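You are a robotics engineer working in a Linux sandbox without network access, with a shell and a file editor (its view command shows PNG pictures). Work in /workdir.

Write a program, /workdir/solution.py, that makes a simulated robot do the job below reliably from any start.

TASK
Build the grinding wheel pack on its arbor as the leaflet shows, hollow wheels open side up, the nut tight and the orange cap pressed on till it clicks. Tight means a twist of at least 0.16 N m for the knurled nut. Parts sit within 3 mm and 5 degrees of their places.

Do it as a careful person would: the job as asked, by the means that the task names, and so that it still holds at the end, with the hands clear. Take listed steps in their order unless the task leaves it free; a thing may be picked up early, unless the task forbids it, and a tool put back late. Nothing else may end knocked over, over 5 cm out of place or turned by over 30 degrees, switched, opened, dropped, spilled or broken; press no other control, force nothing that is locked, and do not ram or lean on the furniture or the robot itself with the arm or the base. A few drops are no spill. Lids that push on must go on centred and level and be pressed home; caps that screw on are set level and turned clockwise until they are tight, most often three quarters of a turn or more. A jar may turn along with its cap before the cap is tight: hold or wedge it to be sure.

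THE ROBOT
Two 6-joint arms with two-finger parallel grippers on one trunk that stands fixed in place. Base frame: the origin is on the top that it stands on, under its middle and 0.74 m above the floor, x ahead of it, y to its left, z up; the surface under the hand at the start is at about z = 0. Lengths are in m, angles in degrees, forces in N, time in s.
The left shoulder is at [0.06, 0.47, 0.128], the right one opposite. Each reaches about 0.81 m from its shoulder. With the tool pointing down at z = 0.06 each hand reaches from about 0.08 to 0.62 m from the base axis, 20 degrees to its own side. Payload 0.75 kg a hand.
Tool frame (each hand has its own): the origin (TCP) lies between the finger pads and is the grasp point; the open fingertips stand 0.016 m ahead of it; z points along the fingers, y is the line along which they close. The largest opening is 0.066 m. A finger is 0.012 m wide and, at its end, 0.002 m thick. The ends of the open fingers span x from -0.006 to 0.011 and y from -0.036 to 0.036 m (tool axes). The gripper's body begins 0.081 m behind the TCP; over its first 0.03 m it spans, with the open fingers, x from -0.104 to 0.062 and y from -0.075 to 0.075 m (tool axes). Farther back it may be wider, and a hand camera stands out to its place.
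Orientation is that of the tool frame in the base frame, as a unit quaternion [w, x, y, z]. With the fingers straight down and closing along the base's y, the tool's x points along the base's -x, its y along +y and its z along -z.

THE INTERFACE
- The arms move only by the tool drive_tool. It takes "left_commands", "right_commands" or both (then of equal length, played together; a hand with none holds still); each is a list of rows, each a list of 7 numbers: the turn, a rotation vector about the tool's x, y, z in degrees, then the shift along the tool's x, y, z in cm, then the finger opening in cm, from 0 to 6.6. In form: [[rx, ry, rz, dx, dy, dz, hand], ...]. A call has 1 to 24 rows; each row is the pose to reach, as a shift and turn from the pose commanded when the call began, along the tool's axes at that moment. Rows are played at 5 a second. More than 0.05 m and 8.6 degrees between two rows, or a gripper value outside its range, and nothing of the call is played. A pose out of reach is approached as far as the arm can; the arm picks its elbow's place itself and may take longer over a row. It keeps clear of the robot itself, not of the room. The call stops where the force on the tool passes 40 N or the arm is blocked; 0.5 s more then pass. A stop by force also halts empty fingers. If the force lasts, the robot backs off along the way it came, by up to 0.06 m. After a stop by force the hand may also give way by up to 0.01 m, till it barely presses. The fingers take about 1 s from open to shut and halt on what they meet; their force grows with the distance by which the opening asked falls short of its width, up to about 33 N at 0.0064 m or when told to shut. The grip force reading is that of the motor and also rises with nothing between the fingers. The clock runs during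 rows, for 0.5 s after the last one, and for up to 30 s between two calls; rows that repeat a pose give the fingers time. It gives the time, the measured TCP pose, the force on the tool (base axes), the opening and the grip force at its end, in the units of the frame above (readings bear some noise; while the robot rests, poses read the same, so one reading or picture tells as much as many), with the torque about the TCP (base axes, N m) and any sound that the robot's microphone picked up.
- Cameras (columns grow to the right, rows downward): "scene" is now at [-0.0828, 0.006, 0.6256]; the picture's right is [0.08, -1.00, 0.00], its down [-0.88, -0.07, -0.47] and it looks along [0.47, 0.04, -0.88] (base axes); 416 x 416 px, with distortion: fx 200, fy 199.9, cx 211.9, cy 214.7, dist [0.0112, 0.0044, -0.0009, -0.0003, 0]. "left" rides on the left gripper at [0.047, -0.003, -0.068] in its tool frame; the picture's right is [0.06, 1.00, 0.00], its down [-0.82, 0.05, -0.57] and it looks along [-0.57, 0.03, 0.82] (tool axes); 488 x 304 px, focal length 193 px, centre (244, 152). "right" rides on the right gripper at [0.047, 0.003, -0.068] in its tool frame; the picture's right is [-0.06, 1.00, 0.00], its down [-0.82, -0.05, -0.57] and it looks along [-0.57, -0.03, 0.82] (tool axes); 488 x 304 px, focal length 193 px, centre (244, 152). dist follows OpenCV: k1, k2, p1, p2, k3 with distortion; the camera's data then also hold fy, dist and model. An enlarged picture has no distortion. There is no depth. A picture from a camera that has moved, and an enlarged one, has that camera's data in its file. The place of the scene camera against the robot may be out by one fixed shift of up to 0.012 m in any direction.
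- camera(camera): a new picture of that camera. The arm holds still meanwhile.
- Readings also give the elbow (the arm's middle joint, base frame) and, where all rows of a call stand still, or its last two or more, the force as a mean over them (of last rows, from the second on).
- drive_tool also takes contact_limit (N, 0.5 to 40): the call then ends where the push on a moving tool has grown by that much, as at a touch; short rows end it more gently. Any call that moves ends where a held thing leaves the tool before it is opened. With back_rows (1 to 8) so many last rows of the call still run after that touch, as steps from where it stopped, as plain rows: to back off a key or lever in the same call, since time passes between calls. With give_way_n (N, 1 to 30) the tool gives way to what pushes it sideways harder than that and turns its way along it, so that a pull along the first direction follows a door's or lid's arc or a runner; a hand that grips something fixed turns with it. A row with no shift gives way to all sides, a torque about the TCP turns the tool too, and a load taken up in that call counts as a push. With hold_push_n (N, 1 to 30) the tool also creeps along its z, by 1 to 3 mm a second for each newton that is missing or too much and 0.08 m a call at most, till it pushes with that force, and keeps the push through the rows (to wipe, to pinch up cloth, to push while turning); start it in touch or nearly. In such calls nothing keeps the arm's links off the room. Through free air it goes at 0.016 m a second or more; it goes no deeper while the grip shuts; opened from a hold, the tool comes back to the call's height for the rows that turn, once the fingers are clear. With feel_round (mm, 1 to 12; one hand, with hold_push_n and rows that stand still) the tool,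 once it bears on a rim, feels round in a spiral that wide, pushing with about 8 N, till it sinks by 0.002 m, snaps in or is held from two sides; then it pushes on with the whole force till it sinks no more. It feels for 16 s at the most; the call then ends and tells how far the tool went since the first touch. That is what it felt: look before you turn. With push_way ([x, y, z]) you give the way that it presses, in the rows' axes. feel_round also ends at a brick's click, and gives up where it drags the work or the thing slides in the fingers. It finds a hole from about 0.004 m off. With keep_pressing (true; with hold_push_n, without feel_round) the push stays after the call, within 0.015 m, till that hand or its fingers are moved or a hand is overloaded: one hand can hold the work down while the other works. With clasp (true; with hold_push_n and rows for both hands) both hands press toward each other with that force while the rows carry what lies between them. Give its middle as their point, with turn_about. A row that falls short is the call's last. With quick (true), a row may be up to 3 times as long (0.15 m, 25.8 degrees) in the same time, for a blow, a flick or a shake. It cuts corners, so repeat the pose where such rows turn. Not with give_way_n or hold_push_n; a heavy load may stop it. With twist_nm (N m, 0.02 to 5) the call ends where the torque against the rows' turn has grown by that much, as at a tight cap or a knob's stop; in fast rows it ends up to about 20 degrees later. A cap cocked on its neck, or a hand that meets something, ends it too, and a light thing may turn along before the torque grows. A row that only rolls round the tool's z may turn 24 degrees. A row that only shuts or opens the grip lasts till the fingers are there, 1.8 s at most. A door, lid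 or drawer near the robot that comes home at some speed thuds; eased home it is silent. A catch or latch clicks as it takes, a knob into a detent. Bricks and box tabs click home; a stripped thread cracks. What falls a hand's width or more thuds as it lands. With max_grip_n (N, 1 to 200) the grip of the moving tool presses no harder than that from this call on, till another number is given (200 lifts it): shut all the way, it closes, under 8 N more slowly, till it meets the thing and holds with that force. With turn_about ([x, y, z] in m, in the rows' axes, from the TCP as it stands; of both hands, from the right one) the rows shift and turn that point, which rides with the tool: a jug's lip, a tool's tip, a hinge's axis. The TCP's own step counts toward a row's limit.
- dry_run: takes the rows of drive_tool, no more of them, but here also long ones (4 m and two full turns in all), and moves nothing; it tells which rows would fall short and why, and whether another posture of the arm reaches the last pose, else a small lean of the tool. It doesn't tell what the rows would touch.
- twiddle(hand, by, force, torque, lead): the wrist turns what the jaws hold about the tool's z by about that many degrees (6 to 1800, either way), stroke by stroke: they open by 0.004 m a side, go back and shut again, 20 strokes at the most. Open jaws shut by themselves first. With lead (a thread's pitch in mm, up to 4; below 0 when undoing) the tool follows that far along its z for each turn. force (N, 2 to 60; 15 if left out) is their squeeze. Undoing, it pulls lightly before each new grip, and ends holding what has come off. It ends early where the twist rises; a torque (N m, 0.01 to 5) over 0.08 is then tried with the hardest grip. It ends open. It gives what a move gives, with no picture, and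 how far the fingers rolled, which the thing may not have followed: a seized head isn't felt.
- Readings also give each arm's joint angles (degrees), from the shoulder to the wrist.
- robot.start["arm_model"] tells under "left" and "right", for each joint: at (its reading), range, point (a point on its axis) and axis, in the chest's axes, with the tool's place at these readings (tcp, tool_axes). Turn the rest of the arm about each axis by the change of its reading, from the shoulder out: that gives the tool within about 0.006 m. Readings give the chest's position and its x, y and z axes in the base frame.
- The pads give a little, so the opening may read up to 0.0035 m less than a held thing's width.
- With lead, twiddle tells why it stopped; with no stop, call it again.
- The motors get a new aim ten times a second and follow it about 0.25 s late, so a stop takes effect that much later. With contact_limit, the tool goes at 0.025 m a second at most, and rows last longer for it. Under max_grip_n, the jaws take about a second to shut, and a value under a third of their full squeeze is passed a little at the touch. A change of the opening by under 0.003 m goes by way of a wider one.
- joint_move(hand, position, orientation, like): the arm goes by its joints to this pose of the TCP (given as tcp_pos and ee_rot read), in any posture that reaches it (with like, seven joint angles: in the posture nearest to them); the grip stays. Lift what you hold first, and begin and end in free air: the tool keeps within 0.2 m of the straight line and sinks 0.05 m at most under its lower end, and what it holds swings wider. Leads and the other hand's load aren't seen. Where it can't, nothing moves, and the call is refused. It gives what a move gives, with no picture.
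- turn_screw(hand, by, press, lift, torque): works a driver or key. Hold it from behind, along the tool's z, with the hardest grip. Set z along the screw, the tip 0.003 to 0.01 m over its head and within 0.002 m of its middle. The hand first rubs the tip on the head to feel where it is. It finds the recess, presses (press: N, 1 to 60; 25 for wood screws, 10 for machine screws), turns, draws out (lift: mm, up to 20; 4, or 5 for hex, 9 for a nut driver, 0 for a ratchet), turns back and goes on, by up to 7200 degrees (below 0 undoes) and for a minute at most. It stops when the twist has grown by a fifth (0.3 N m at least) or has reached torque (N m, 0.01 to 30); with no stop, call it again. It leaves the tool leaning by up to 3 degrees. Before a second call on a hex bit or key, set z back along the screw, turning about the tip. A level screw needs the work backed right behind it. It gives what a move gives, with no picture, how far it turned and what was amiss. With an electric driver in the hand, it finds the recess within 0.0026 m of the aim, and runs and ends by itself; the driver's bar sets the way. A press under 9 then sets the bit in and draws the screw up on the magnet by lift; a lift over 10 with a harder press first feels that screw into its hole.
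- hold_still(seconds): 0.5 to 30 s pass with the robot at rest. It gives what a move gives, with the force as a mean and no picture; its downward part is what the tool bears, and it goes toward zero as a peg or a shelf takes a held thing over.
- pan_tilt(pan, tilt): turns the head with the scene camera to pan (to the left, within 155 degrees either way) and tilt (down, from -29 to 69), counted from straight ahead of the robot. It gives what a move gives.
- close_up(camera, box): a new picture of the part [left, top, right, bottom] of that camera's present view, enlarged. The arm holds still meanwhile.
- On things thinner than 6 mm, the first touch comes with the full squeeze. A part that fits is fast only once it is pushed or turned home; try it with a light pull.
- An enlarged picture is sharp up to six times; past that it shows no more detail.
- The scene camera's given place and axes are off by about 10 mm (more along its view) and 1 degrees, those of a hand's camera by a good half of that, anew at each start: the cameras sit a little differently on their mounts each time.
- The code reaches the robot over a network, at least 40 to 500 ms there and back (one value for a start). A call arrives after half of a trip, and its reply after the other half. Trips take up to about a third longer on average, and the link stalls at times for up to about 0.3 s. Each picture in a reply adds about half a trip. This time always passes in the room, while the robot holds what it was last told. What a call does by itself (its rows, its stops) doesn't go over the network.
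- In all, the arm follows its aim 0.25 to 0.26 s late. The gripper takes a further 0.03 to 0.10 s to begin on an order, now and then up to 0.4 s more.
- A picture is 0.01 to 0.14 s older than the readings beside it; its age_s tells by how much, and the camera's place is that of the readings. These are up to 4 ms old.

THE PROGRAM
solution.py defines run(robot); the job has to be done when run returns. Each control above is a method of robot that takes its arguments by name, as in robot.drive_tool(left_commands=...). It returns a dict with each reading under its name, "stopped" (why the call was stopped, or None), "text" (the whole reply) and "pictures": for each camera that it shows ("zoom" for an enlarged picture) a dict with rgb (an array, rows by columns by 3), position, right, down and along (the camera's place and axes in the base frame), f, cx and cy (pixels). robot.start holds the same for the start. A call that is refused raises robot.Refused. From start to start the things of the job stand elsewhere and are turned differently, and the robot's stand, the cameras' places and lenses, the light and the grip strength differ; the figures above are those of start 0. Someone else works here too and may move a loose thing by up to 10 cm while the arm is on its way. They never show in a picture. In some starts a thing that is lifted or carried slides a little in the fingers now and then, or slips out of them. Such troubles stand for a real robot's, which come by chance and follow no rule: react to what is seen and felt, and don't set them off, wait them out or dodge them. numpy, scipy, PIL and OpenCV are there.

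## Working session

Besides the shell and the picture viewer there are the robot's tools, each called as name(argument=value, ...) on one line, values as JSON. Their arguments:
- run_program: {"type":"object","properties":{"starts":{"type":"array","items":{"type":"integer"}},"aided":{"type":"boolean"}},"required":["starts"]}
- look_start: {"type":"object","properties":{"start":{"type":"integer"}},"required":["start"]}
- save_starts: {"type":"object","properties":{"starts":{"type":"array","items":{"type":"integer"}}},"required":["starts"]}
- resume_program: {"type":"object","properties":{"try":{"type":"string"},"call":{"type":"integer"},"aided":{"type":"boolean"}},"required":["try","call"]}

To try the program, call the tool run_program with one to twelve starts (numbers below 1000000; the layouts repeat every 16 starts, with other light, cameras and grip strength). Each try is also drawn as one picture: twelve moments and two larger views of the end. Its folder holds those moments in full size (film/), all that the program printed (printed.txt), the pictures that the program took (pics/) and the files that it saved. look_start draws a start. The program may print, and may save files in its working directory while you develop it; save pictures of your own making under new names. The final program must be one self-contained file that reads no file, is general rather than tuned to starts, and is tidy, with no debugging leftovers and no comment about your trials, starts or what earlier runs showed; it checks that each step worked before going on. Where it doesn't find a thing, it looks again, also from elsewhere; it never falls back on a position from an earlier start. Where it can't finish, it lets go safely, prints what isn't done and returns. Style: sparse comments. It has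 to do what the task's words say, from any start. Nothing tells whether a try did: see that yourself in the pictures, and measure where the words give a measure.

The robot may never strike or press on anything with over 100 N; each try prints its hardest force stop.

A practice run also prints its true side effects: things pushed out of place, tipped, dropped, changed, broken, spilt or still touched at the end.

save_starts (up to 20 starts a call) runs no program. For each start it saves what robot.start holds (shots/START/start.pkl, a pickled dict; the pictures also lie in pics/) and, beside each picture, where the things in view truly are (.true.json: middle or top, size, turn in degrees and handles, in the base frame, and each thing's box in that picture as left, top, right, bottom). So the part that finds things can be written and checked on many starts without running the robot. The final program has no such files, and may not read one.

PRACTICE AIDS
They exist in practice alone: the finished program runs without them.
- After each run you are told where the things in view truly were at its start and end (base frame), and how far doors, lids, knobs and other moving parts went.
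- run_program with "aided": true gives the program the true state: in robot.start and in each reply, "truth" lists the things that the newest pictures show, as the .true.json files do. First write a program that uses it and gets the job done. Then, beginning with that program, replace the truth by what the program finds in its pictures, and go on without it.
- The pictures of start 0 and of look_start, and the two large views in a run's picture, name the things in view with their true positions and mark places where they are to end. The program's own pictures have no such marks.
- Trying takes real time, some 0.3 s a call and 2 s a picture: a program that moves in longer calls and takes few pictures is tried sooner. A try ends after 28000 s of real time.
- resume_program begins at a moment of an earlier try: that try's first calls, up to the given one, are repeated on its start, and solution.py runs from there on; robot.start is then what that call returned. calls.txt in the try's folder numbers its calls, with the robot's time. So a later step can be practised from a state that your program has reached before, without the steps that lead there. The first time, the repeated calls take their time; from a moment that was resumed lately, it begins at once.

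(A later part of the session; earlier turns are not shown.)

```bash
cd /workdir; sed -n 520,1060p tmp/final.py
```

```text
            if joints is not None and self.allows(joints):
                return joints

    def allows(self, joints):
        inside = abs(joints - self.limits.mean(1)) < np.ptp(self.limits, axis=1) / 2 - 7
        return inside.all() and joints[2] > 28 and abs(joints[3]) < 100 and joints[4] > 14

    @staticmethod
    def strain(joints):
        """How awkward a posture is."""
        return (0.15 * max(55 - joints[2], 0) + 0.15 * max(joints[2] - 142, 0) + 0.15 * max(35 - joints[4], 0)
                + 0.015 * abs(joints[3]) + 0.008 * abs(joints[5]))

    def read(self, reply):
        self.reply = reply
        self.sounds += str(reply.get("heard") or "")
        w, x, y, z = reply[self.side + "_ee_rot"]
        self.joints = np.array(reply[self.side + "_joint angles"])[self.JOINTS]
        self.note_pose(Pose(Rotation.from_quat([x, y, z, w]).as_matrix(), reply[self.side + "_tcp_pos"]))
        self.opening = reply[self.side + "_opening"]
        self.force, self.torque = np.array(reply[self.side + "_ft_force"]), np.array(reply[self.side + "_ft_torque"])

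    def note_pose(self, stated):
        joints = self.solve(stated, self.joints)
        self.joints = self.joints if joints is None else joints

    @property
    def pose(self):
        return self.chain(self.posture)[0]

    @property
    def posture(self):
        return self.joints + self.offsets

    @property
    def parked(self):
        return norm(self.pose.p - self.home.p) < 0.04

    def play(self):
        """Half of the band in which each joint sticks, in degrees."""
        return np.array([0.27, 1.5 * norm((self.pose.p - self.shoulder)[:2]), 0.5, 0.15, 0.2, 0.15])

    def drive(self, poses, **options):
        rows = [[*map(float, turn_of(pose.R)), *map(float, pose.p * 100), float(self.aim * 100)] for pose in poses]
        self.read(self.robot.drive_tool(**{self.side + "_commands": rows}, **options))
        return self.reply["stopped"]

    def follow(self, path, **options):
        """Drives through these poses, leading each joint by its play. Tells why it stopped, if it did."""
        path = list(path)
        while path:
            play, before, slack = self.play(), self.joints, self.slack
            origin = self.chain(before + slack)[0].inv
            joints, turning, rows = before, before, [Pose()]
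            while path and len(rows) < 21:
                joints = self.solve(path.pop(0), joints + self.offsets)
                if joints is None:
                    raise Trouble("a pose is out of reach")
                joints = joints - self.offsets
                moves = abs(joints - turning) > 0.08
                slack = np.where(moves, np.sign(joints - turning) * play, slack)
                turning = np.where(moves, joints, turning)
                rows += between(rows[-1], origin @ self.chain(joints + slack)[0], 0.047, 8)
            stopped = self.drive(rows[1:], **options)
            self.slack = np.clip(slack + (0 if stopped else joints - self.joints), -play, play)
            moved = (abs(self.joints - before) > 0.15) & ((self.joints - before) * slack > 0)
            self.slack = np.where(moved, slack, self.slack)
            if stopped:
                return stopped

    def move(self, target, step=0.025, **options):
        """A straight move."""
        return self.follow(between(self.pose, target, step, 5, eased), **options)

    def arc(self, first, last):
        """The postures of an even swing between two."""
        way = norm(self.chain(first)[0].p - self.chain(last)[0].p)
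        return [first + (last - first) * s for s in eased(max(way / 0.03, abs(last - first).max() / 6))]

    def settle(self, target, across=1 * MM, along=2 * MM, tries=5, way=Z):
        """Moves until the tool is within these distances of the target, across and along the way."""
        for left in range(tries, -1, -1):
            miss = self.pose.p - target.p
            if norm(np.cross(miss, way)) < across and abs(miss @ way) < along \
                    and norm(turn_of(self.pose.R @ target.R.T)) < 1.2:
                return True
            if not left or self.move(target):
                return False

    def nudge(self, by):
        return self.drive([Pose(p=by @ self.pose.R)])

    def ease(self):
        """Takes back a downward push, so that the hand won't spring on when it lets go."""
        for _ in range(6):
            if self.force[2] > 4:
                self.nudge(Z * min(self.force[2], 20) * MM)

    def roll(self, degrees, **options):
        steps = np.linspace(0, degrees, int(abs(degrees) / 23.5) + 2)[1:]
        return self.drive([Pose(turn(Z * step)) for step in steps], **options)

    def fingers(self, opening):
        self.aim = min(opening, OPEN)
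        self.drive([Pose()] * 2)

    def spans(self, part):
        """Whether the shut fingers stand as far apart as the part is wide."""
        return abs(self.opening + 1 * MM - 2 * part.radius) < 4 * MM

    def snap(self, picture):
        self.note_pose(camera_pose(picture) @ self.stated_mount.inv)
        tool = self.pose
        view = View(picture, tool @ self.mount)
        for side in (1, -1):
            points = finger_points(self.opening, side)
            for near, far in ((16, -3), (-3, -24), (-24, -42)):
                view.free[view.silhouette(tool(points[(points[:, 2] < (near + 1) * MM) & (points[:, 2] > (far - 1) * MM)]), 3)] = 0
        return view

    def look(self, point, radius):
        return self.snap(enlarged(self.robot, self.side, self.lens, (self.pose @ self.mount).inv(point), radius))

    def find_mount(self):
        """Finds how the camera truly sits, from the fingertips in its picture."""
        picture = enlarged(self.robot, self.side, self.lens, Z * 0.09, 0.042)
        view, fingers = View(picture, self.stated_mount), Fingers(self.opening)
        light = np.clip((view.image.max(2) - 0.2) / 0.15, 0, 1)
        outline = View(dict(picture, rgb=np.uint8(np.dstack([light] * 3) * 200 + 30)), view.pose)
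        shifts = shifts_round(view, Z * 16 * MM, 22 * MM, 1.5 * MM, np.arange(-22, 23, 2) * MM)
        seen = Pose(p=shifts[scan(outline, fingers, Pose(), shifts, view.f / 96).argmax()])
        seen = refine(outline, fingers, seen, [4, 3, 2, 2], (20 * MM, 0.5))
        seen = refine(view, fingers, seen, [1.5, 1, 1, 1], (20 * MM, 2), prior=Pose())
        self.mount = self.first_mount = seen.inv @ self.stated_mount
        return match(view, fingers, seen)[0] > 0.6


def eased(steps):
    """Shares of a way of so many steps, with a gentle start and end."""
    if steps <= 2:
        return np.linspace(0, 1, int(np.ceil(max(steps, 1))) + 1)[1:]
    speed = np.r_[0.5, np.ones(int(np.ceil(steps)) - 1), 0.5]
    return np.cumsum(speed) / speed.sum()


def between(start, end, step, degrees, spacing=lambda steps: np.linspace(0, 1, int(steps) + 2)[1:]):
    spin = turn_of(end.R @ start.R.T)
    shares = spacing(max(norm(end.p - start.p) / step, norm(spin) / degrees))
    return [Pose(turn(spin * s) @ start.R, start.p + (end.p - start.p) * s) for s in shares]


def calibrate(arms, sightings, arbor, yaw):
    """Fits the joints' offsets and the arbor's place to the hands' sightings of the arbor."""
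    spread = np.tile([0.6, 0.7, 0.7, 1.5, 1.5, 3, 0.5, 0.5, 0.5, 0.5, 0.5, 0.5], 2)

    def unpack(values):
        for arm, own in zip(arms, values[3:].reshape(2, 12)):
            arm.offsets, arm.mount = own[:6], Pose(turn(own[6:9]), own[9:] * MM) @ arm.first_mount
        return Pose(turn(Z * values[2]), [values[0] * MM, values[1] * MM, 0])

    def misfit(values):
        place, misses = unpack(values), [values[3:] / spread, [(values[2] - yaw) / 0.3]]
        for arm, joints, seen in sightings:
            seen = arm.chain(joints + arm.offsets)[0] @ arm.mount @ seen
            misses += [(seen(Z * 0.1) - place(Z * 0.1)) / (0.6 * MM), turn_of(seen.R @ place.R.T) / 0.25]
        return np.concatenate(misses)

    fit = least_squares(misfit, np.r_[arbor.p[:2] / MM, yaw, np.zeros(24)], loss="soft_l1", max_nfev=25)
    return unpack(fit.x)


class Head:
    def __init__(self, robot):
        self.robot, self.lens, self.error = robot, robot.start["pictures"]["scene"], Pose()

    def look(self, point, radius):
        picture = enlarged(self.robot, "scene", self.lens, (self.error @ camera_pose(self.lens)).inv(point), radius)
        return View(picture, self.error @ camera_pose(picture))


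FLAT = (np.array([20, 20, 0.1]) * MM, [0.05, 0.05, 10])
GOLDEN = np.arange(150) + 0.5
AXES = np.c_[np.sqrt(1 - (1 - GOLDEN / 75) ** 2)[:, None] * np.c_[np.cos(2.4 * GOLDEN), np.sin(2.4 * GOLDEN)], 1 - GOLDEN / 75]


SURE, FAIR, FAINT = 0.52, 0.4, 0.3


def on_table(point):
    return -0.085 < point[0] < 0.62 and abs(point[1]) < 0.56


def grid(*lines):
    return np.stack(np.meshgrid(*lines), -1).reshape(-1, len(lines))


def search(view, shape, poses, shifts, blur):
    """These poses, each under its best shift, the best first."""
    scans = [(scan(view, shape, pose, shifts, blur), pose) for pose in poses]
    return [pose.shifted(shifts[scores.argmax()]) for scores, pose in sorted(scans, key=lambda s: -s[0].max())]


def find_leaflet(view):
    poses = [Pose(turn(Z * yaw), [0.42, y, 0]) for yaw in np.arange(-24, 25, 2) for y in (-0.1, 0.1)]
    shifts = grid(np.arange(-0.16, 0.16, 0.006), np.arange(-0.1, 0.1, 0.006), [0])
    fits = [refine(view, LEAFLET, pose, [3, 2, 2, 1.5, 1], (FLAT[0] + 3 * MM, np.add(FLAT[1], 1)))
            for pose in search(view, LEAFLET, poses, shifts, 2)[:5]]
    return max(fits, key=lambda pose: match(view, LEAFLET, pose)[0])


def find_boards(view):
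    spots = view.on_level(np.argwhere(view.free >= 0)[:, ::-1] + 0.5, 0.01).reshape(*view.free.shape, 3)
    wood = np.uint8(view.tint("wood") * (abs(spots[..., 1]) < 0.5) * (abs(spots[..., 0] - 0.25) < 0.3))
    wood = cv2.morphologyEx(cv2.morphologyEx(wood, cv2.MORPH_OPEN, np.ones((5, 5))), cv2.MORPH_CLOSE, np.ones((5, 5)))
    count, labels = cv2.connectedComponents(wood)
    boards = []
    for label in range(1, count):
        middle, size, yaw = cv2.minAreaRect(np.float32(spots[labels == label][:, :2]))
        if max(size) > 0.17 and min(size) > 0.1:
            pose = Pose(turn(Z * (yaw + 90 * (size[0] > size[1]))), [*middle, 0])
            boards.append(refine(view, BOARD, pose, [4, 3, 2, 1.5, 1], FLAT))
    return boards


def find_arbor(view, shape, guess, reach, depth, tilt, yaw):
    """The match and pose of the arbor, sought so many degrees round a guess."""
    middle = guess(Z * 0.04)
    turns = grid(*(np.linspace(-limit, limit, 2 * int(np.ceil(limit / 4)) + 1) for limit in (tilt, tilt, yaw)))
    shifts = shifts_round(view, middle, reach, max(3 * view.pixel_size(middle), reach / 14),
                          np.linspace(-depth, depth, 2 * int(np.ceil(depth / (8 * MM))) + 1))
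    poses = search(view, shape, [guess.turned(R, middle) for R in turn(turns)], shifts, 3)[:5]
    fits = [refine(view, shape, pose, [5, 4, 3, 3, 2, 2, 1.5, 1, 1]) for pose in poses]
    return max(((match(view, shape, pose)[0], pose) for pose in fits), key=lambda fit: fit[0])


def spots_of(view, part):
    """Round things of a part's colour in a picture, as (appeal, pixel)."""
    radius = part.radius / view.pixel_size(view.on_level(view.size / 2, 0.01))
    field = view.field(1.0) * view.free[..., None]
    roundness = cv2.GaussianBlur(norm(field, axis=2), (0, 0), 0.7 * radius) \
        - norm(cv2.GaussianBlur(field, (0, 0), 0.7 * radius), axis=2)
    tinted = cv2.GaussianBlur(view.tint(part.colour) * view.free, (0, 0), 0.7 * radius)
    appeal = roundness * radius * tinted * view.free
    spots = []
    while len(spots) < 12 and appeal.max() > 0.08:
        spots.append((appeal.max(), np.array(np.unravel_index(appeal.argmax(), appeal.shape)[::-1])))
        cv2.circle(appeal, tuple(map(int, spots[-1][1])), int(1.5 * radius), 0, -1)
    return spots


def likeness(view, part, pose, screen=None):
    """How well the part at this pose explains the picture, by its edges all round and its colour: 0 to 1."""
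    points, tangents = visible(view, part.shape, pose, screen)
    uv, normal = view.lines(pose(points), tangents @ pose.R.T)
    free = sample(view.free, uv)[:, 0]
    inside = view.silhouette(pose(part.hull)) & (view.free > 0)
    if inside.sum() < 30 or free.sum() < 0.3 * len(free) + 10:
        return 0
    support = view.support(uv, normal, 1.0) * free
    sector = np.int32((np.arctan2(*(uv - view.project(pose.p)).T) + np.pi) * 4 / np.pi) % 8
    shares = np.sort((np.bincount(sector, support, 8) + 0.5) / (np.bincount(sector, free, 8) + 1.5))
    edges = (support.sum() / free.sum() + shares[:3].mean()) / 2
    edges *= min(free.sum() / len(part.shape.edges(np.array([0.1, 0, 0.2]))[0]) / 0.8, 1) ** 0.4
    tint = view.tint(part.colour)
    colour, pixels = min(tint[inside].mean() / 0.45, 1), part.radius / view.pixel_size(pose.p)
    if part.colour != "steel" and not screen:
        around = view.silhouette(pose(part.hull), 0.3 * pixels + 2) & (view.free > 0)
        colour *= tint[inside].sum() / max(tint[around].sum(), 1)
    if part.colour in ("black", "steel") and pixels > 30:
        colour = 0.6 + 0.4 * colour  # from close by, metal mirrors the lamps and what lies round it
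    ends = np.stack([view.project(pose(points + way * 1.8 * MM * tangents)) for way in (1, -1)], 1)
    drawn = cv2.polylines(np.zeros(inside.shape, np.uint8), np.int32(ends * 8 - 4), False, 1, 3, shift=3) > 0
    strength = norm(view.field(1.0)[inside], axis=1) * np.minimum(view.strength[inside] / (4 * view.floor), 1)
    return edges * colour * (strength[drawn[inside]].sum() / max(strength.sum(), 1e-6)) ** 0.3


def fit_part(view, part, point, reach, depth=0.0, tilted=True):
    """The likeness and pose of a part that lies within reach of a point."""
    size = view.pixel_size(point)
    blur = int(np.clip(round(part.radius / size / 11), 2, 5))
    slack = (max(depth, 2 * MM) * 2, 20)
    shifts = shifts_round(view, point, reach, max(blur * size * 1.2, reach / 12),
                          np.linspace(-depth, depth, 2 * int(np.ceil(depth / (8 * MM))) + 1))
    poses = search(view, part.shape, [upright(point, way * Z) for way in ((1, -1) if part.hollow else (1,))], shifts, blur)
    if tilted:
        axes = AXES if part.hollow else AXES[:len(AXES) // 2]
        shifts = shifts_round(view, point, reach, max(blur * size * 1.2, reach / 8))
        poses += search(view, part.shape, [upright(point, axis) for axis in axes], shifts, blur)[:8]
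    fits = [refine(view, part.shape, pose, [1.5 * blur, blur, blur, 2, 1.5, 1, 1], slack) for pose in poses]
    return max(((likeness(view, part, pose), pose) for pose in fits), key=lambda fit: fit[0])


def rivalry(view, part, pose):
    """The likeness of the likeliest other thing that could be taken for the part at this pose."""
    tilted = abs(pose.z[2]) < 0.97
    scores = [fit_part(view, other, pose.p, 8 * MM, 6 * MM, tilted)[0] for other in set(PACK)
              if other is not part and other.colour == part.colour]
    if part.colour == PEG.colour:
        scores.append(fit_part(view, PEG, view.on_level(view.project(pose.p), 15 * MM), 8 * MM, 0, False)[0])
    return max(scores, default=0)


def overlap(part, point, other, place):
    return norm((point - place)[:2]) < 0.7 * (part.radius + other.radius)


def find_parts(views, parts):
    """What these views show of the parts, as (likeness, part, pose), the likeliest first and one to a place."""
    spots = []
    for part in {*parts, PEG}:
        seen = [(appeal * min(1, (view.size / 2 - abs(uv - view.size / 2)).min() / 50), view, view.on_level(uv, 0.016))
                for view in views for appeal, uv in spots_of(view, part)]
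        own = []
        for _, view, point in sorted(seen, key=lambda spot: -spot[0]):
            if on_table(point) and all(norm(point - other) > part.radius for _, _, other in own):
                own.append((part, view, point))
        spots += own[:30 if part.colour == "steel" else 4]
    fits = [(*fit_part(view, part, point, 0.6 * part.radius + 3 * MM, 0, False), part) for part, view, point in spots]
    for part in set(parts):
        taken = [(kind, pose.p) for score, pose, kind in fits if score > (0.4 if kind is PEG else SURE)]
        if part.hollow or sum(kind is part for kind, _ in taken) < parts.count(part):
            open_spots = [(view, point) for kind, view, point in spots if kind is part
                          and not any(other is not part and overlap(part, point, other, at) for other, at in taken)]
            fits += [(*fit_part(view, part, point, 0.6 * part.radius + 3 * MM), part) for view, point in open_spots[:8]]
    kept = []
    for score, pose, part in sorted(fits, key=lambda fit: -fit[0]):
        if score > FAINT and not any(overlap(part, pose.p, other, place.p) for _, other, place in kept):
            kept.append((score, part, pose))
    return [fit for fit in kept if fit[1] is not PEG]


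def box_skin(low, high):
    points = grid(*(np.linspace(a, b, (b - a) // 16 + 2) for a, b in zip(low, high)))
    return points[((points == low) | (points == high)).any(1)] * MM


def box_gap(points, low, high):
    return norm(points - np.clip(points, np.multiply(low, MM), np.multiply(high, MM)), axis=1)


def drum(radius, low, high):
    return np.vstack([circle(radius, 16) + Z * z for z in (low, high)]) * MM


HAND = np.vstack([box_skin((-41, -75, -106), (37, 75, -81)), box_skin((-116, -28, -140), (-41, 28, -98)),
                  box_skin((36, -13, -90), (64, 13, -64)), box_skin((-41, -25, -175), (24, 25, -106)),
                  box_skin((-24, -24, -81), (24, 24, -71))])
POLE = Shape([(0, 0), (30, 0), (30, 600), (0, 600)]), upright(np.zeros(3), np.array([-0.14, 0, 0.6]))
FOOT = Shape([(0, 0), (55, 0), (55, 14), (35, 14), (35, 50), (0, 50)]), Pose()
BASES = [(Shape([(0, 0), (108, 0), (108, 20), (78, 20), (78, 190), (0, 190)]), Pose(p=[0.06, y, 0])) for y in (0.47, -0.47)]


class Thing:
    """A part and its pose: in the room, or in the tool's frame while a hand holds it."""

    def __init__(self, part, pose, trust=1.0):
        self.part, self.pose, self.trust = part, pose, trust


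class Room:
    """What stands where."""

    def __init__(self):
        self.arbor = self.leaflet = None
        self.stack, self.boards, self.pegs, self.things = Arbor(0), [], [], []

    def floor_gaps(self, points, pegs=True):
        gaps = [points[:, 2]] + [box_gap(board.inv(points), (-75, -115, -9), (75, 115, 10)) for board in self.boards]
        if self.arbor:
            gaps.append(box_gap(self.arbor.inv(points), (-45, -50, -9), (45, 50, 11)))
        return np.min(gaps + [PEG.shape.distance(points - peg + 3 * MM * Z) for peg in self.pegs if pegs], 0)

    def side_gaps(self, points, skip=None):
        bodies = [POLE, FOOT, *BASES] + [(thing.part.shape, thing.pose) for thing in self.things if thing is not skip]
        if self.arbor:
            bodies.append((self.stack, self.arbor))
        gaps = [shape.distance(pose.inv(points)) for shape, pose in bodies]
        if self.leaflet:
            local = self.leaflet.inv(points)
            front = local @ unit(np.array([-265, 0, 152]))
            gaps.append(np.maximum(front, box_gap(local, (0, -210, 0), (193, 210, 265))) - 8 * MM)
        return np.min(gaps, 0)

    def gaps(self, arm, joints, opening, load=None, skip=None):
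        """How far the arm keeps from the floor, and from all that stands on it."""
        tool, _, places = arm.chain(joints)
        slim = [finger_points(opening, 1), finger_points(opening, -1)] + ([load.pose(load.part.hull)] if load else [])
        slim, links = tool(np.vstack(slim)), np.linspace(0, 1, 7)[:, None]
        links = np.vstack([places[4] + 0.03 * tool.z * links[::3], places[4] + (places[2] - places[4]) * links])
        points = np.vstack([slim, tool(HAND), links])
        padding = np.repeat([0, 4 * MM, 45 * MM], [len(slim), len(HAND), len(links)])
        return (self.floor_gaps(points) - padding).min(), (self.side_gaps(points, skip) - padding).min()

    def support(self, point):
        """The height of what lies under a point."""
        if any(norm((point - peg)[:2]) < 15 * MM for peg in self.pegs):
            return 18 * MM
        return 10 * MM if self.floor_gaps(np.array([[*point[:2], 5 * MM]]))[0] < 1e-6 else 0.0

    def grounded(self, part, pose, eye):
        """The pose moved along the line of sight till the part touches the floor, if that is near."""
        poses = [pose.shifted(unit(eye - pose.p) * by) for by in np.arange(-5, 12, 0.5) * MM]
        clear = [self.floor_gaps(option(part.hull), False).min() > 0 for option in poses]
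        return pose if clear[0] or not any(clear) else poses[clear.index(True)]

    def in_sight(self, eye, point, radius):
        """Whether a thing at this point shows clear of the arbor."""
        share = np.linspace(0.05, 1, 40)[:, None]
        return (self.stack.distance(self.arbor.inv(point + (eye - point) * share)) > 0.6 * radius * (1 - share[:, 0])).all()

    def blank(self, view):
        """Rules out what shows the leaflet, the arbor or the robot."""
        hulls = [self.leaflet(LEAFLET.corners), POLE[1](drum(24, 0, 450)), drum(55, 0, 10)]
        hulls += [pose(drum(*size)) for _, pose in BASES for size in ((110, 0, 20), (78, 0, 170))]
        hulls += [self.arbor(drum(o[:, 0].max(), o[:, 1].min(), o[:, 1].max())) for o in self.stack.outlines[1:]]
        hulls += [self.arbor(drum(22, 31, 44)), self.arbor(drum(10, 44, 168))]
        for hull in hulls:
            ahead = view.pose.inv(hull)[:, 2] > 0.02
            if ahead.sum() > 2:
                view.free[view.silhouette(hull[ahead], 2)] = 0
        return view


PAD = np.array([3, 0, 9]) * MM  # the middle of the finger pads, in the tool frame
FINGERTIPS = np.array([3.5, 0, 16]) * MM
STANDOFF = 0.07
HOVER = 12 * MM


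def spread_for(part):
    return min(2 * part.radius + 14 * MM, OPEN)


def release_for(step):
    """How wide the fingers open on the arbor: there is little room inside a hollow wheel."""
    return 2 * PACK[step].radius + 6 * MM if step and PACK[step - 1].hollow else spread_for(PACK[step])


def tilt_of(part, axis):
    tilt = angle(axis, Z)
    return tilt if part.hollow else min(tilt, 180 - tilt)


def backed(pose, distance):
    return pose.shifted(-distance * pose.z)


class Planner:
    """Chooses grasps, ways onto the arbor, resting places and routes."""

    def __init__(self, room, arms):
        self.room, self.arms, self.known, self.failed = room, arms, {}, []

    def free(self, arm, pose, opening, margin, load=None, skip=None):
        """The joint angles for a pose that is in reach and clear of everything, else None."""
        joints = arm.reach(pose)
        if joints is not None and min(self.room.gaps(arm, joints, opening, load, skip)) > margin:
            return joints

    def route(self, arm, goal):
        """Postures that lead to the goal, with the arm raised on the way as far as need be."""
        def gap(joints):
            return min(self.room.gaps(arm, joints, max(arm.opening, 0.02), arm.load))

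        @lru_cache(None)
        def leg(first, last, berth):
            first, last = np.array(first), np.array(last)
            postures = arm.arc(first, last) if abs(first - last).max() > 0.01 else []
            for joints in postures:
                at = arm.chain(joints)[0].p
                needed = min([berth] + [own - 1.5 * MM + 0.12 * norm(at - end) for end, own in ends])
                if joints[1] < min(arm.limits[1, 0] + 5, start[1]) or gap(joints) < needed:
                    return None
            return postures

        start, up = arm.posture, -np.eye(6)[1]
        ends = [(arm.chain(joints)[0].p, gap(joints)) for joints in (start, goal)]
        lifts = sorted(grid([0, 6, 12, 20, 30, 45], [0, 6, 12, 20, 30, 45]).tolist(), key=sum)
        for berth, fold in ((0.02, 0), (0.02, 25), (0.02, -25), (0.008, 0)):
            tuck = fold * np.eye(6)[2] + max(fold, 0) * up
            for first, last in lifts:
                stops = [tuple(joints) for joints in (start, start + first * up + tuck, goal + last * up + tuck, goal)]
                if all(leg(*stops[i:i + 2], berth) is not None for i in (0, 2, 1)):
                    return [joints for i in range(3) for joints in leg(*stops[i:i + 2], berth)]
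        raise Trouble("there is no free way")

    def mounting(self, arm, step, load):
        """The best way to bring a held part onto the arbor: its cost and the tool's poses over the tip and at its lowest."""
        part, room = load.part, self.room
        axis = load.pose.z if part.hollow or load.pose.z[2] < 0 else -load.pose.z
        if angle(axis, -Z) > 48:
            return None
        level = swing(DOWN @ axis, Z) @ DOWN
        stack, opening = Arbor.after(step), release_for(step)
        fingers = np.vstack([finger_points(opening, 1), finger_points(opening, -1)])
        fingers, hand = ((points - load.pose.p) @ level.T for points in (fingers, HAND))
        low = top = TIP + part.height / 2 + HOVER
        while low > seat_of(step) + part.height / 2 and stack.distance(fingers + Z * (low - MM)).min() > 2.5 * MM \
                and (stack.distance(hand + Z * (low - MM)).min() > 7 * MM and hand[:, 2].min() + low > 0.04):
            low -= MM
        if low + part.height / 2 > TIP and part is not CAP:
            return None
        options = []
        for yaw in arm.heading(room.arbor.p) + np.arange(-180, 180, 20):
            R = turn(Z * yaw) @ level
            poses = [Pose(R, room.arbor(Z * height) - R @ load.pose.p) for height in (top, low)]
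            joints = [arm.reach(poses[0])]
            joints += [None if joints[0] is None else arm.reach(poses[1])]
            if joints[1] is not None and abs(joints[0] - joints[1]).max() < 40:
                options.append((max(map(arm.strain, joints)), poses, joints))
        for cost, poses, joints in sorted(options, key=lambda option: option[0]):
            if min(room.gaps(arm, joints[0], opening)) > 0 and room.gaps(arm, joints[1], opening)[1] > 0:
                return (cost + 0.03 * (low - seat_of(step) - part.height / 2) / MM, *poses)

    def sequel(self, arm, step, lean):
        """What it will cost to go on with a part that is gripped at this lean to its axis."""
        part = PACK[step]
        if not part.hollow and abs(lean) > 90:
            lean = (lean + 360) % 360 - 180
        if (arm, step, lean) not in self.known:
            way = self.mounting(arm, step, Thing(part, Pose(facing_down(0, lean).T, PAD)))
            regrip = 20 if abs(lean) < 62 else 35 if abs(lean) < 145 else np.inf
            self.known[arm, step, lean] = way[0] if way else regrip
        return self.known[arm, step, lean]

    def grasp(self, thing, step, near=None, margin=2.5 * MM):
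        """The best grasp of a thing: the arm and the tool's pose. An arm that is near keeps its posture if it can."""
        part, axis = thing.part, thing.pose.z
        axis = axis if part.hollow or axis[2] > 0 else -axis
        frame = turn(Z * np.degrees(np.arctan2(axis[1], axis[0]))) @ turn(Y * angle(axis, Z))
        wide = part.outline[part.outline[:, 0] == part.shape.radius, 1] * MM
        waist = thing.pose.p + axis * (wide.min() if part.hollow and part is not CAP else 0)
        options = []
        for arm in self.arms:
            for spin, lean in grid(np.arange(0, 360, 15 if margin else 7.5), np.arange(-180, 180, 7.5)):
                R = frame @ facing_down(spin, lean)
                if R[2, 2] < -0.62 and abs(R[2, 1]) < 0.42:
                    cost = self.sequel(arm, step, lean) + 0.03 * angle(R[:, 2], -Z) + 12 * abs(R[2, 1])
                    cost += 5 * norm(waist - arm.shoulder) + (lean < 0)
                    cost += sum(8 * max(np.trace(R @ failed.T) - 2.3, 0) for failed in self.failed)
                    if near:
```

```bash
cd /workdir; sed -n 1060,1400p tmp/final.py
```

```text
                    if near:
                        cost += 0.04 * norm(turn_of(R @ arm.pose.R.T)) if arm is near else 6
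                    options.append((cost, arm, Pose(R, waist - R @ PAD)))
        best = np.inf, None, None
        for cost, arm, tool in sorted(options, key=lambda option: option[0]):
            if cost >= best[0]:
                break
            joints = arm.reach(tool)
            if joints is not None and cost + arm.strain(joints) < best[0]:
                extra, tool = self.fitted(arm, thing, tool, waist, margin)
                if cost + arm.strain(joints) + extra < best[0]:
                    best = cost + arm.strain(joints) + extra, arm, tool
        return best[1:] if best[1] else None

    def fitted(self, arm, thing, tool, waist, margin):
        """Raises a grasp till the fingers clear the floor; with what that and the things around it cost."""
        part, room = thing.part, self.room
        fingers = np.vstack([finger_points(opening, side) for side in (1, -1)
                             for opening in np.linspace(2 * part.radius, spread_for(part), 3)])
        most = (3 * MM if part.hollow and part is not CAP else part.height / 2 + 1 * MM) + 5 * MM * (not margin)
        lifts = [lift for lift in np.arange(0, most, 0.5 * MM) if room.floor_gaps(tool(fingers) + Z * lift).min() > margin]
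        if not lifts:
            return np.inf, None
        tool, gaps = tool.shifted(Z * lifts[0]), []
        for distance in (0, 0.025, STANDOFF):
            joints = arm.reach(backed(tool, distance))
            floor, side = (0, 0) if joints is None else room.gaps(arm, joints, spread_for(part), skip=thing)
            if floor <= 0.8 * margin or side <= margin:
                return np.inf, None
            gaps.append(side)
        hidden = not room.in_sight((backed(tool, STANDOFF) @ arm.mount).p, waist, part.radius)
        return 0.6 * lifts[0] / MM + 0.4 * max(18 - min(gaps) / MM, 0) + 15 * hidden, tool

    def resting(self, arm, step):
        """The tool's pose for setting the held part down on free table, as near upright as it can be put."""
        part, room, load = arm.load.part, self.room, arm.load
        tilts = {lean: tilt_of(part, facing_down(0, lean) @ load.pose.z) for lean in np.arange(-40, 46, 2.5)}
        standing = min(tilts.values()) < 22
        leans = sorted(tilts, key=lambda lean: abs(tilts[lean] - (0 if standing else 88)) + 0.2 * abs(lean))[:4:3]
        spots = grid(np.arange(-0.01, 0.5, 0.025), np.arange(-0.42, 0.43, 0.025), [5 * MM])
        room_at = room.side_gaps(spots)
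        for board in room.boards:
            room_at = np.minimum(room_at, box_gap(board.inv(spots), (-75, -115, 0), (75, 115, 10)))
        room_at = np.minimum(room_at, norm((spots - room.arbor.p)[:, :2], axis=1) - 0.09)
        cost = norm(spots - arm.pose.p, axis=1) * 0.3 + abs(norm(spots - arm.shoulder, axis=1) - 0.38) - 3 * np.minimum(room_at, 0.09)
        for spot in spots[[i for i in np.argsort(cost) if room_at[i] > part.radius + 20 * MM][:25]]:
            for lean, yaw in grid(leans, arm.heading(spot) + np.array([0, 45, -45, 90, -90, 135, -135])):
                R = facing_down(yaw, lean)
                lowest = (load.pose(part.hull) @ R.T)[:, 2].min()
                tool = Pose(R, [*(spot - R @ load.pose.p)[:2], 1.5 * MM - lowest])
                if self.free(arm, tool, spread_for(part), 1 * MM) is None \
                        or self.free(arm, tool.shifted(0.04 * Z), spread_for(part), 10 * MM, load) is None:
                    continue
                axis = (tool @ load.pose).z
                lying = upright([*spot[:2], part.radius], axis * [1, 1, 0])
                if standing or self.grasp(Thing(part, lying), step):
                    return tool
        raise Trouble("there is no place to set it down")

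    def vantage(self, point, radius):
        """An arm and its posture for a look at a point."""
        for height, lean in ((0.12, 0), (0.12, 20), (0.16, 20), (0.2, 20), (0.14, 35), (0.2, 35)):
            for arm in sorted(self.arms, key=lambda arm: norm(point - arm.shoulder)):
                for yaw in arm.heading(point) + np.array([0, 40, -40, 80, -80, 120, -120]):
                    tool = backed(Pose(facing_down(yaw, lean), point), height)
                    joints = self.free(arm, tool, OPEN, 15 * MM)
                    if joints is not None and self.room.in_sight((tool @ arm.mount).p, point, radius):
                        return arm, joints


TILES = grid([0.0, 0.22, 0.44], [0.39, 0.13, -0.13, -0.39], [0.01])
TIGHT = 0.27  # N m; well over the 0.16 that is asked, as the reading bears friction
SPOTS = grid([0.0, 0.14, 0.28, 0.42], [0.08, -0.08, 0.22, -0.22, 0.36, -0.36], [0])


class Job:
    def __init__(self, robot):
        self.robot, self.room, self.step = robot, Room(), 0
        self.arms, self.head = [Arm(robot, side) for side in ("left", "right")], Head(robot)
        self.plan = Planner(self.room, self.arms)
        self.doubted, self.lost = [], False

    # Moving about

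    def travel(self, arm, goal):
        """Takes an arm to a posture, with the other one out of the way."""
        for other in self.arms:
            if other is not arm:
                self.park(other)
        self.swing(arm, goal)

    def swing(self, arm, goal):
        if goal is None:
            raise Trouble("a pose is out of reach")
        if arm.follow(arm.chain(joints)[0] for joints in self.plan.route(arm, goal)):
            raise Trouble("the arm was stopped on its way")

    def park(self, arm):
        if not arm.parked:
            self.swing(arm, arm.reach(arm.home))

    def withdraw(self, arm, distance=0.05, skip=None):
        """Draws the hand back the way that keeps it clearest of things."""
        start, options = arm.pose, []
        for way in (Z, unit(Z - start.z), -start.z):
            joints = [arm.solve(start.shifted(way * distance * share), arm.posture) for share in (0.15, 0.3, 0.5, 0.75, 1)]
            if joints[-1] is not None and joints[-1][2] > 15:
                gaps = [min(self.room.gaps(arm, j, arm.opening, arm.load, skip)) for j in joints]
                options.append((np.minimum(gaps, 6 * MM).sum() + 0.01 * gaps[-1], start.shifted(way * distance)))
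        if options:
            arm.move(max(options, key=lambda option: option[0])[1])
        elif distance > 0.01:
            self.withdraw(arm, 0.7 * distance, skip)

    # Finding things

    def set_up(self):
        """Finds the arbor and tunes the cameras and arms on it."""
        for arm in self.arms:
            self.park(arm)
            if not any(arm.find_mount() for _ in range(2)):
                raise Trouble("a hand camera doesn't show its fingers")
        shape = self.room.stack
        view = self.head.look(np.array([0.22, 0, 0.03]), 0.19)
        shifts = grid(np.arange(-0.06, 0.06, 0.003), np.arange(-0.14, 0.14, 0.003), [-0.03, 0, 0.03])
        for guess in search(view, shape, [Pose(p=[x, 0, 0]) for x in (0.12, 0.22, 0.32)], shifts, 2):
            view = self.head.look(guess(Z * 0.07), 0.1)
            score, seen = find_arbor(view, shape, guess, 0.012, 0.03, 0, 40)
            if score > 0.45:
                break
        else:
            raise Trouble("the arbor isn't to be seen")
        yaw, sightings = turn_of(seen.R)[2], []
        self.room.arbor = Pose(turn(Z * yaw), view.on_level(view.project(seen.p), 0))
        for arm in self.arms:
            count, heading = 0, arm.heading(self.room.arbor.p)
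            for roll, lean, short in ((0, 0, 0.05), (60, 25, 0), (-60, 5, 0.02), (0, 30, 0.02), (30, 10, 0.06), (-30, 20, 0.03)):
                point = self.room.arbor(Z * 0.225) - turn(Z * heading) @ X * short
                postures = (arm.reach(Pose(facing_down(heading, lean + more) @ turn(Z * roll), point)) for more in range(0, 25, 5))
                self.travel(arm, next((joints for joints in postures if joints is not None), None))
                view = arm.look(self.room.arbor(Z * 0.09), 0.075)
                score, pose = find_arbor(view, shape, self.room.arbor, *((0.02, 0.008, 0, 0) if count else (0.035, 0.016, 4, 4)))
                if score > 0.52:
                    sightings.append((arm, arm.joints, view.pose.inv @ pose))
                    self.room.arbor = calibrate(self.arms, sightings, self.room.arbor, yaw)
                    count += 1
                if count == 3:
                    break
            if count < 2:
                raise Trouble("a hand camera doesn't show the arbor")
        self.head.error = self.room.arbor @ seen.inv
        self.survey()

    def survey(self):
        """Looks over the whole table with the head."""
        for arm in self.arms:
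            self.park(arm)
        room, view = self.room, self.head.look(np.array([0.3, 0, 0.06]), 0.46)
        room.leaflet = find_leaflet(view)
        room.boards = find_boards(view)
        room.pegs = [peg for board in room.boards for peg in board(PEGS)
                     if sample(view.tint("wood"), view.project(peg + circle(7 * MM, 8))).mean() < 0.75]
        views = [room.blank(self.head.look(point, 0.16)) for point in TILES]
        room.things = [thing for thing in room.things if not room.in_sight(view.pose.p, thing.pose.p, thing.part.radius)]
        self.take_note(find_parts(views, PACK[self.step:]))

    def take_note(self, fits):
        """Keeps the likeliest places of the parts still wanted. A place counts for less each time it has misled."""
        things, kept = list(self.room.things), []
        for score, part, pose in fits:
            doubts = sum(kind is part and norm(point - pose.p) < 0.02 for kind, point in self.doubted)
            things.append(Thing(part, pose, score * 0.8 ** doubts))
        for thing in sorted(things, key=lambda thing: -thing.trust):
            if sum(other.part is thing.part for other in kept) < PACK[self.step:].count(thing.part) \
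                    and not any(overlap(thing.part, thing.pose.p, other.part, other.pose.p) for other in kept):
                kept.append(thing)
        self.room.things = kept

    def seek(self, parts, beyond=()):
        """Looks with the hands for what the head doesn't show well: where it may be, round the arbor, and beyond."""
        room = self.room
        behind = unit((room.arbor.p - camera_pose(self.head.lens).p) * [1, 1, 0])
        points = [thing.pose.p * [1, 1, 0] for thing in room.things if thing.part in parts and thing.trust < FAIR]
        points += [room.arbor.p + turn(Z * way) @ behind * out for way, out in ((0, 0.07), (0, 0.14), (90, 0.07), (-90, 0.07), (180, 0.07))]
        for point in [*points, *beyond]:
            found = [thing.part for thing in room.things if thing.trust >= FAIR]
            if all(found.count(part) >= parts.count(part) for part in parts):
                return
            spot = self.plan.vantage(point + 0.01 * Z, 0.02)
            if spot:
                self.travel(*spot)
                view = room.blank(spot[0].look(point + 0.01 * Z, 0.09))
                self.take_note(find_parts([view], PACK[self.step:]))

    def find(self, part):
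        def likeliest():
            return max((thing for thing in self.room.things if thing.part is part), key=lambda thing: thing.trust, default=None)

        if not likeliest():
            self.survey()
        self.seek([part], SPOTS)
        if not likeliest():
            raise Trouble("it isn't to be seen")
        return likeliest()

    def rested(self, view, part, pose):
        """The pose with the part resting on what is under it: level, if the picture bears that out."""
        fits = [(likeness(view, part, pose), self.room.grounded(part, pose, view.pose.p))]
        for floor in (0, 10 * MM, 18 * MM):
            point = view.on_level(view.project(pose.p), floor + part.height / 2)
            if abs(self.room.support(point) - floor) < MM and abs(point[2] - pose.p[2]) < 12 * MM:
                level = locate(view, part.shape, upright(point, Z * np.sign(pose.z[2])), 2 * MM, 0, (np.array([20, 20, 0.4]) * MM, 0.1))
                on_peg = floor > 15 * MM and angle(level.z, pose.z) < 12
                fits.append((likeness(view, part, level) + (0.5 if on_peg else 0.06), level))
        return max(fits, key=lambda fit: fit[0])[1]

    def inspect(self, arm, thing):
        """Takes a first close look at a thing and at the boards beside it."""
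        part, room = thing.part, self.room
        view = arm.look(thing.pose.p, part.radius + 0.035)
        score, pose = fit_part(view, part, thing.pose.p, 0.02, 8 * MM)
        alike = locate(view, part.shape, thing.pose, 0.02, 8 * MM, (16 * MM, 6))
        if likeness(view, part, alike) > score - 0.05:
            score, pose = likeness(view, part, alike), alike
        if score < max(FAINT, rivalry(view, part, pose) - 0.04):
            self.doubted.append((part, thing.pose.p))
            room.things.remove(thing)
            raise Trouble("it isn't where it was seen")
        for i, board in enumerate(room.boards):
            if box_gap(board.inv(pose.p[None]), (-75, -115, 0), (75, 115, 30))[0] < 0.03:
                room.boards[i] = refine(view, BOARD, board, [10, 6, 3, 2], (np.array([3, 3, 0.05]) * MM, [0.02, 0.02, 0.5]))
        thing.pose = self.rested(view, part, pose)

    def track(self, arm, thing, reach):
        """Follows a thing from close by, where its size also tells how far off it is."""
        part = thing.part
        view = arm.look(thing.pose.p, part.radius + 0.015)
        level = abs(thing.pose.z[2]) > 0.999
        pose = locate(view, part.shape, thing.pose, reach, 4 * MM, (4 * MM, 0.7 if level else 6))
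        score = likeness(view, part, pose)
        if score < 0.8 * FAINT:
            self.room.things.remove(thing)
            raise Trouble("it has gone from its place")
        thing.pose = Pose(thing.pose.R, pose.p) if level else pose

    def check_load(self, arm):
        """Makes sure of the held part, and of how it sits in the fingers. Gives the picture."""
        load, part = arm.load, arm.load.part
        if arm.opening < 0.5 * min(2 * part.radius, part.height):
            raise Trouble("it slipped out of the fingers")
        expected = arm.pose @ load.pose
        view = arm.look(expected.p - 0.01 * Z, 0.045)
        pose = refine(view, part.shape, expected, [4, 3, 2, 1.5, 1, 1], (0.6 * MM, 1))
        score = likeness(view, part, pose)
        other, moved = fit_part(view, part, expected.p, 10 * MM, 4 * MM, score < 0.45)
        moved = refine(view, part.shape, moved, [2, 1.5, 1, 1], (5 * MM, 10))
        if other > score + 0.05 and (moved.z @ expected.z > 0 or not part.hollow):
            score, pose = other, moved
        load.pose = arm.pose.inv @ pose
        return view, score

    # Handling parts

    def approach(self, thing):
        """Brings a hand before a thing, looking at it anew until grasp and picture agree. Gives the arm and the grasp."""
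        arm, steady = None, False
        for looks in range(5):
            choice = self.plan.grasp(thing, self.step, arm) or self.plan.grasp(thing, self.step, arm, 0)
            if choice:
                chosen, grip = choice
                standoff = backed(grip, STANDOFF)
                if chosen is arm and norm(arm.pose.p - standoff.p) < 0.025 and norm(turn_of(arm.pose.R @ grip.R.T)) < 12:
                    return arm, grip
                self.travel(chosen, chosen.reach(standoff))
                if chosen is arm and steady:
                    return arm, grip
                arm = chosen
            else:
                spot = None if arm else self.plan.vantage(thing.pose.p, thing.part.radius)
                if not spot:
                    raise Trouble("the fingers can't get at it")
                arm = spot[0]
                self.travel(*spot)
            before = thing.pose
            self.inspect(arm, thing)
            steady = looks and norm(thing.pose.p - before.p) < 3 * MM and abs(thing.pose.z @ before.z) > 0.99
        raise Trouble("it gives no steady picture")

    def pick(self, thing):
        """Lifts a thing; gives the arm that holds it."""
        part = thing.part
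        arm, grip = self.approach(thing)
        arm.aim = spread_for(part)
        arm.move(backed(grip, 0.028))
        for reach in (10 * MM, 4 * MM):
            before = thing.pose.p
            self.track(arm, thing, reach)
            grip = grip.shifted(thing.pose.p - before)
            if reach > 5 * MM:
                arm.settle(backed(grip, 0.024), 1.5 * MM, 5 * MM, 2, grip.z)
                arm.move(backed(grip, 2 * MM), 0.008, contact_limit=22)
        arm.settle(grip, 1.2 * MM, 1.5 * MM, 3)
        if norm(arm.pose.p - grip.p) > 4 * MM:
            raise Trouble("the fingers don't get round it")
        arm.fingers(0)
        held = arm.pose.inv @ thing.pose
        self.room.things.remove(thing)
        if not arm.spans(part):
            arm.fingers(spread_for(part))
            raise Trouble("the fingers didn't get hold of it")
        arm.load = Thing(part, Pose(swing(held.z, held.z * [1, 0, 1]) @ held.R, held.p * [1, 0, 1]))
        arm.move(arm.pose.shifted(0.014 * Z))
        self.withdraw(arm, 0.03)
        self.check_load(arm)
        return arm

    def set_down(self, arm):
        part, tool = arm.load.part, self.plan.resting(arm, self.step)
        self.travel(arm, arm.reach(tool.shifted(0.04 * Z)))
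        arm.move(tool.shifted(6 * MM * Z))
        arm.move(tool, 0.004, contact_limit=15)
        arm.settle(tool, 3 * MM, 1.5 * MM, 1)
        thing = Thing(part, arm.pose @ arm.load.pose)
        self.let_go(arm, spread_for(part))
        self.room.things.insert(0, thing)
        self.withdraw(arm, 0.06, thing)
        self.inspect(arm, thing)

    def let_go(self, arm, opening):
        arm.ease()
        arm.fingers(opening)
        arm.load = None

    # Work at the arbor

    def line_up(self, arm):
        """Brings the held part over the arbor's tip. Gives the tool's pose with the part's foot at the tip's
        height, and the lowest that the foot may go; None if the part is held too awkwardly."""
        part, room = arm.load.part, self.room
        for _ in range(4):
            way = self.plan.mounting(arm, self.step, arm.load)
```

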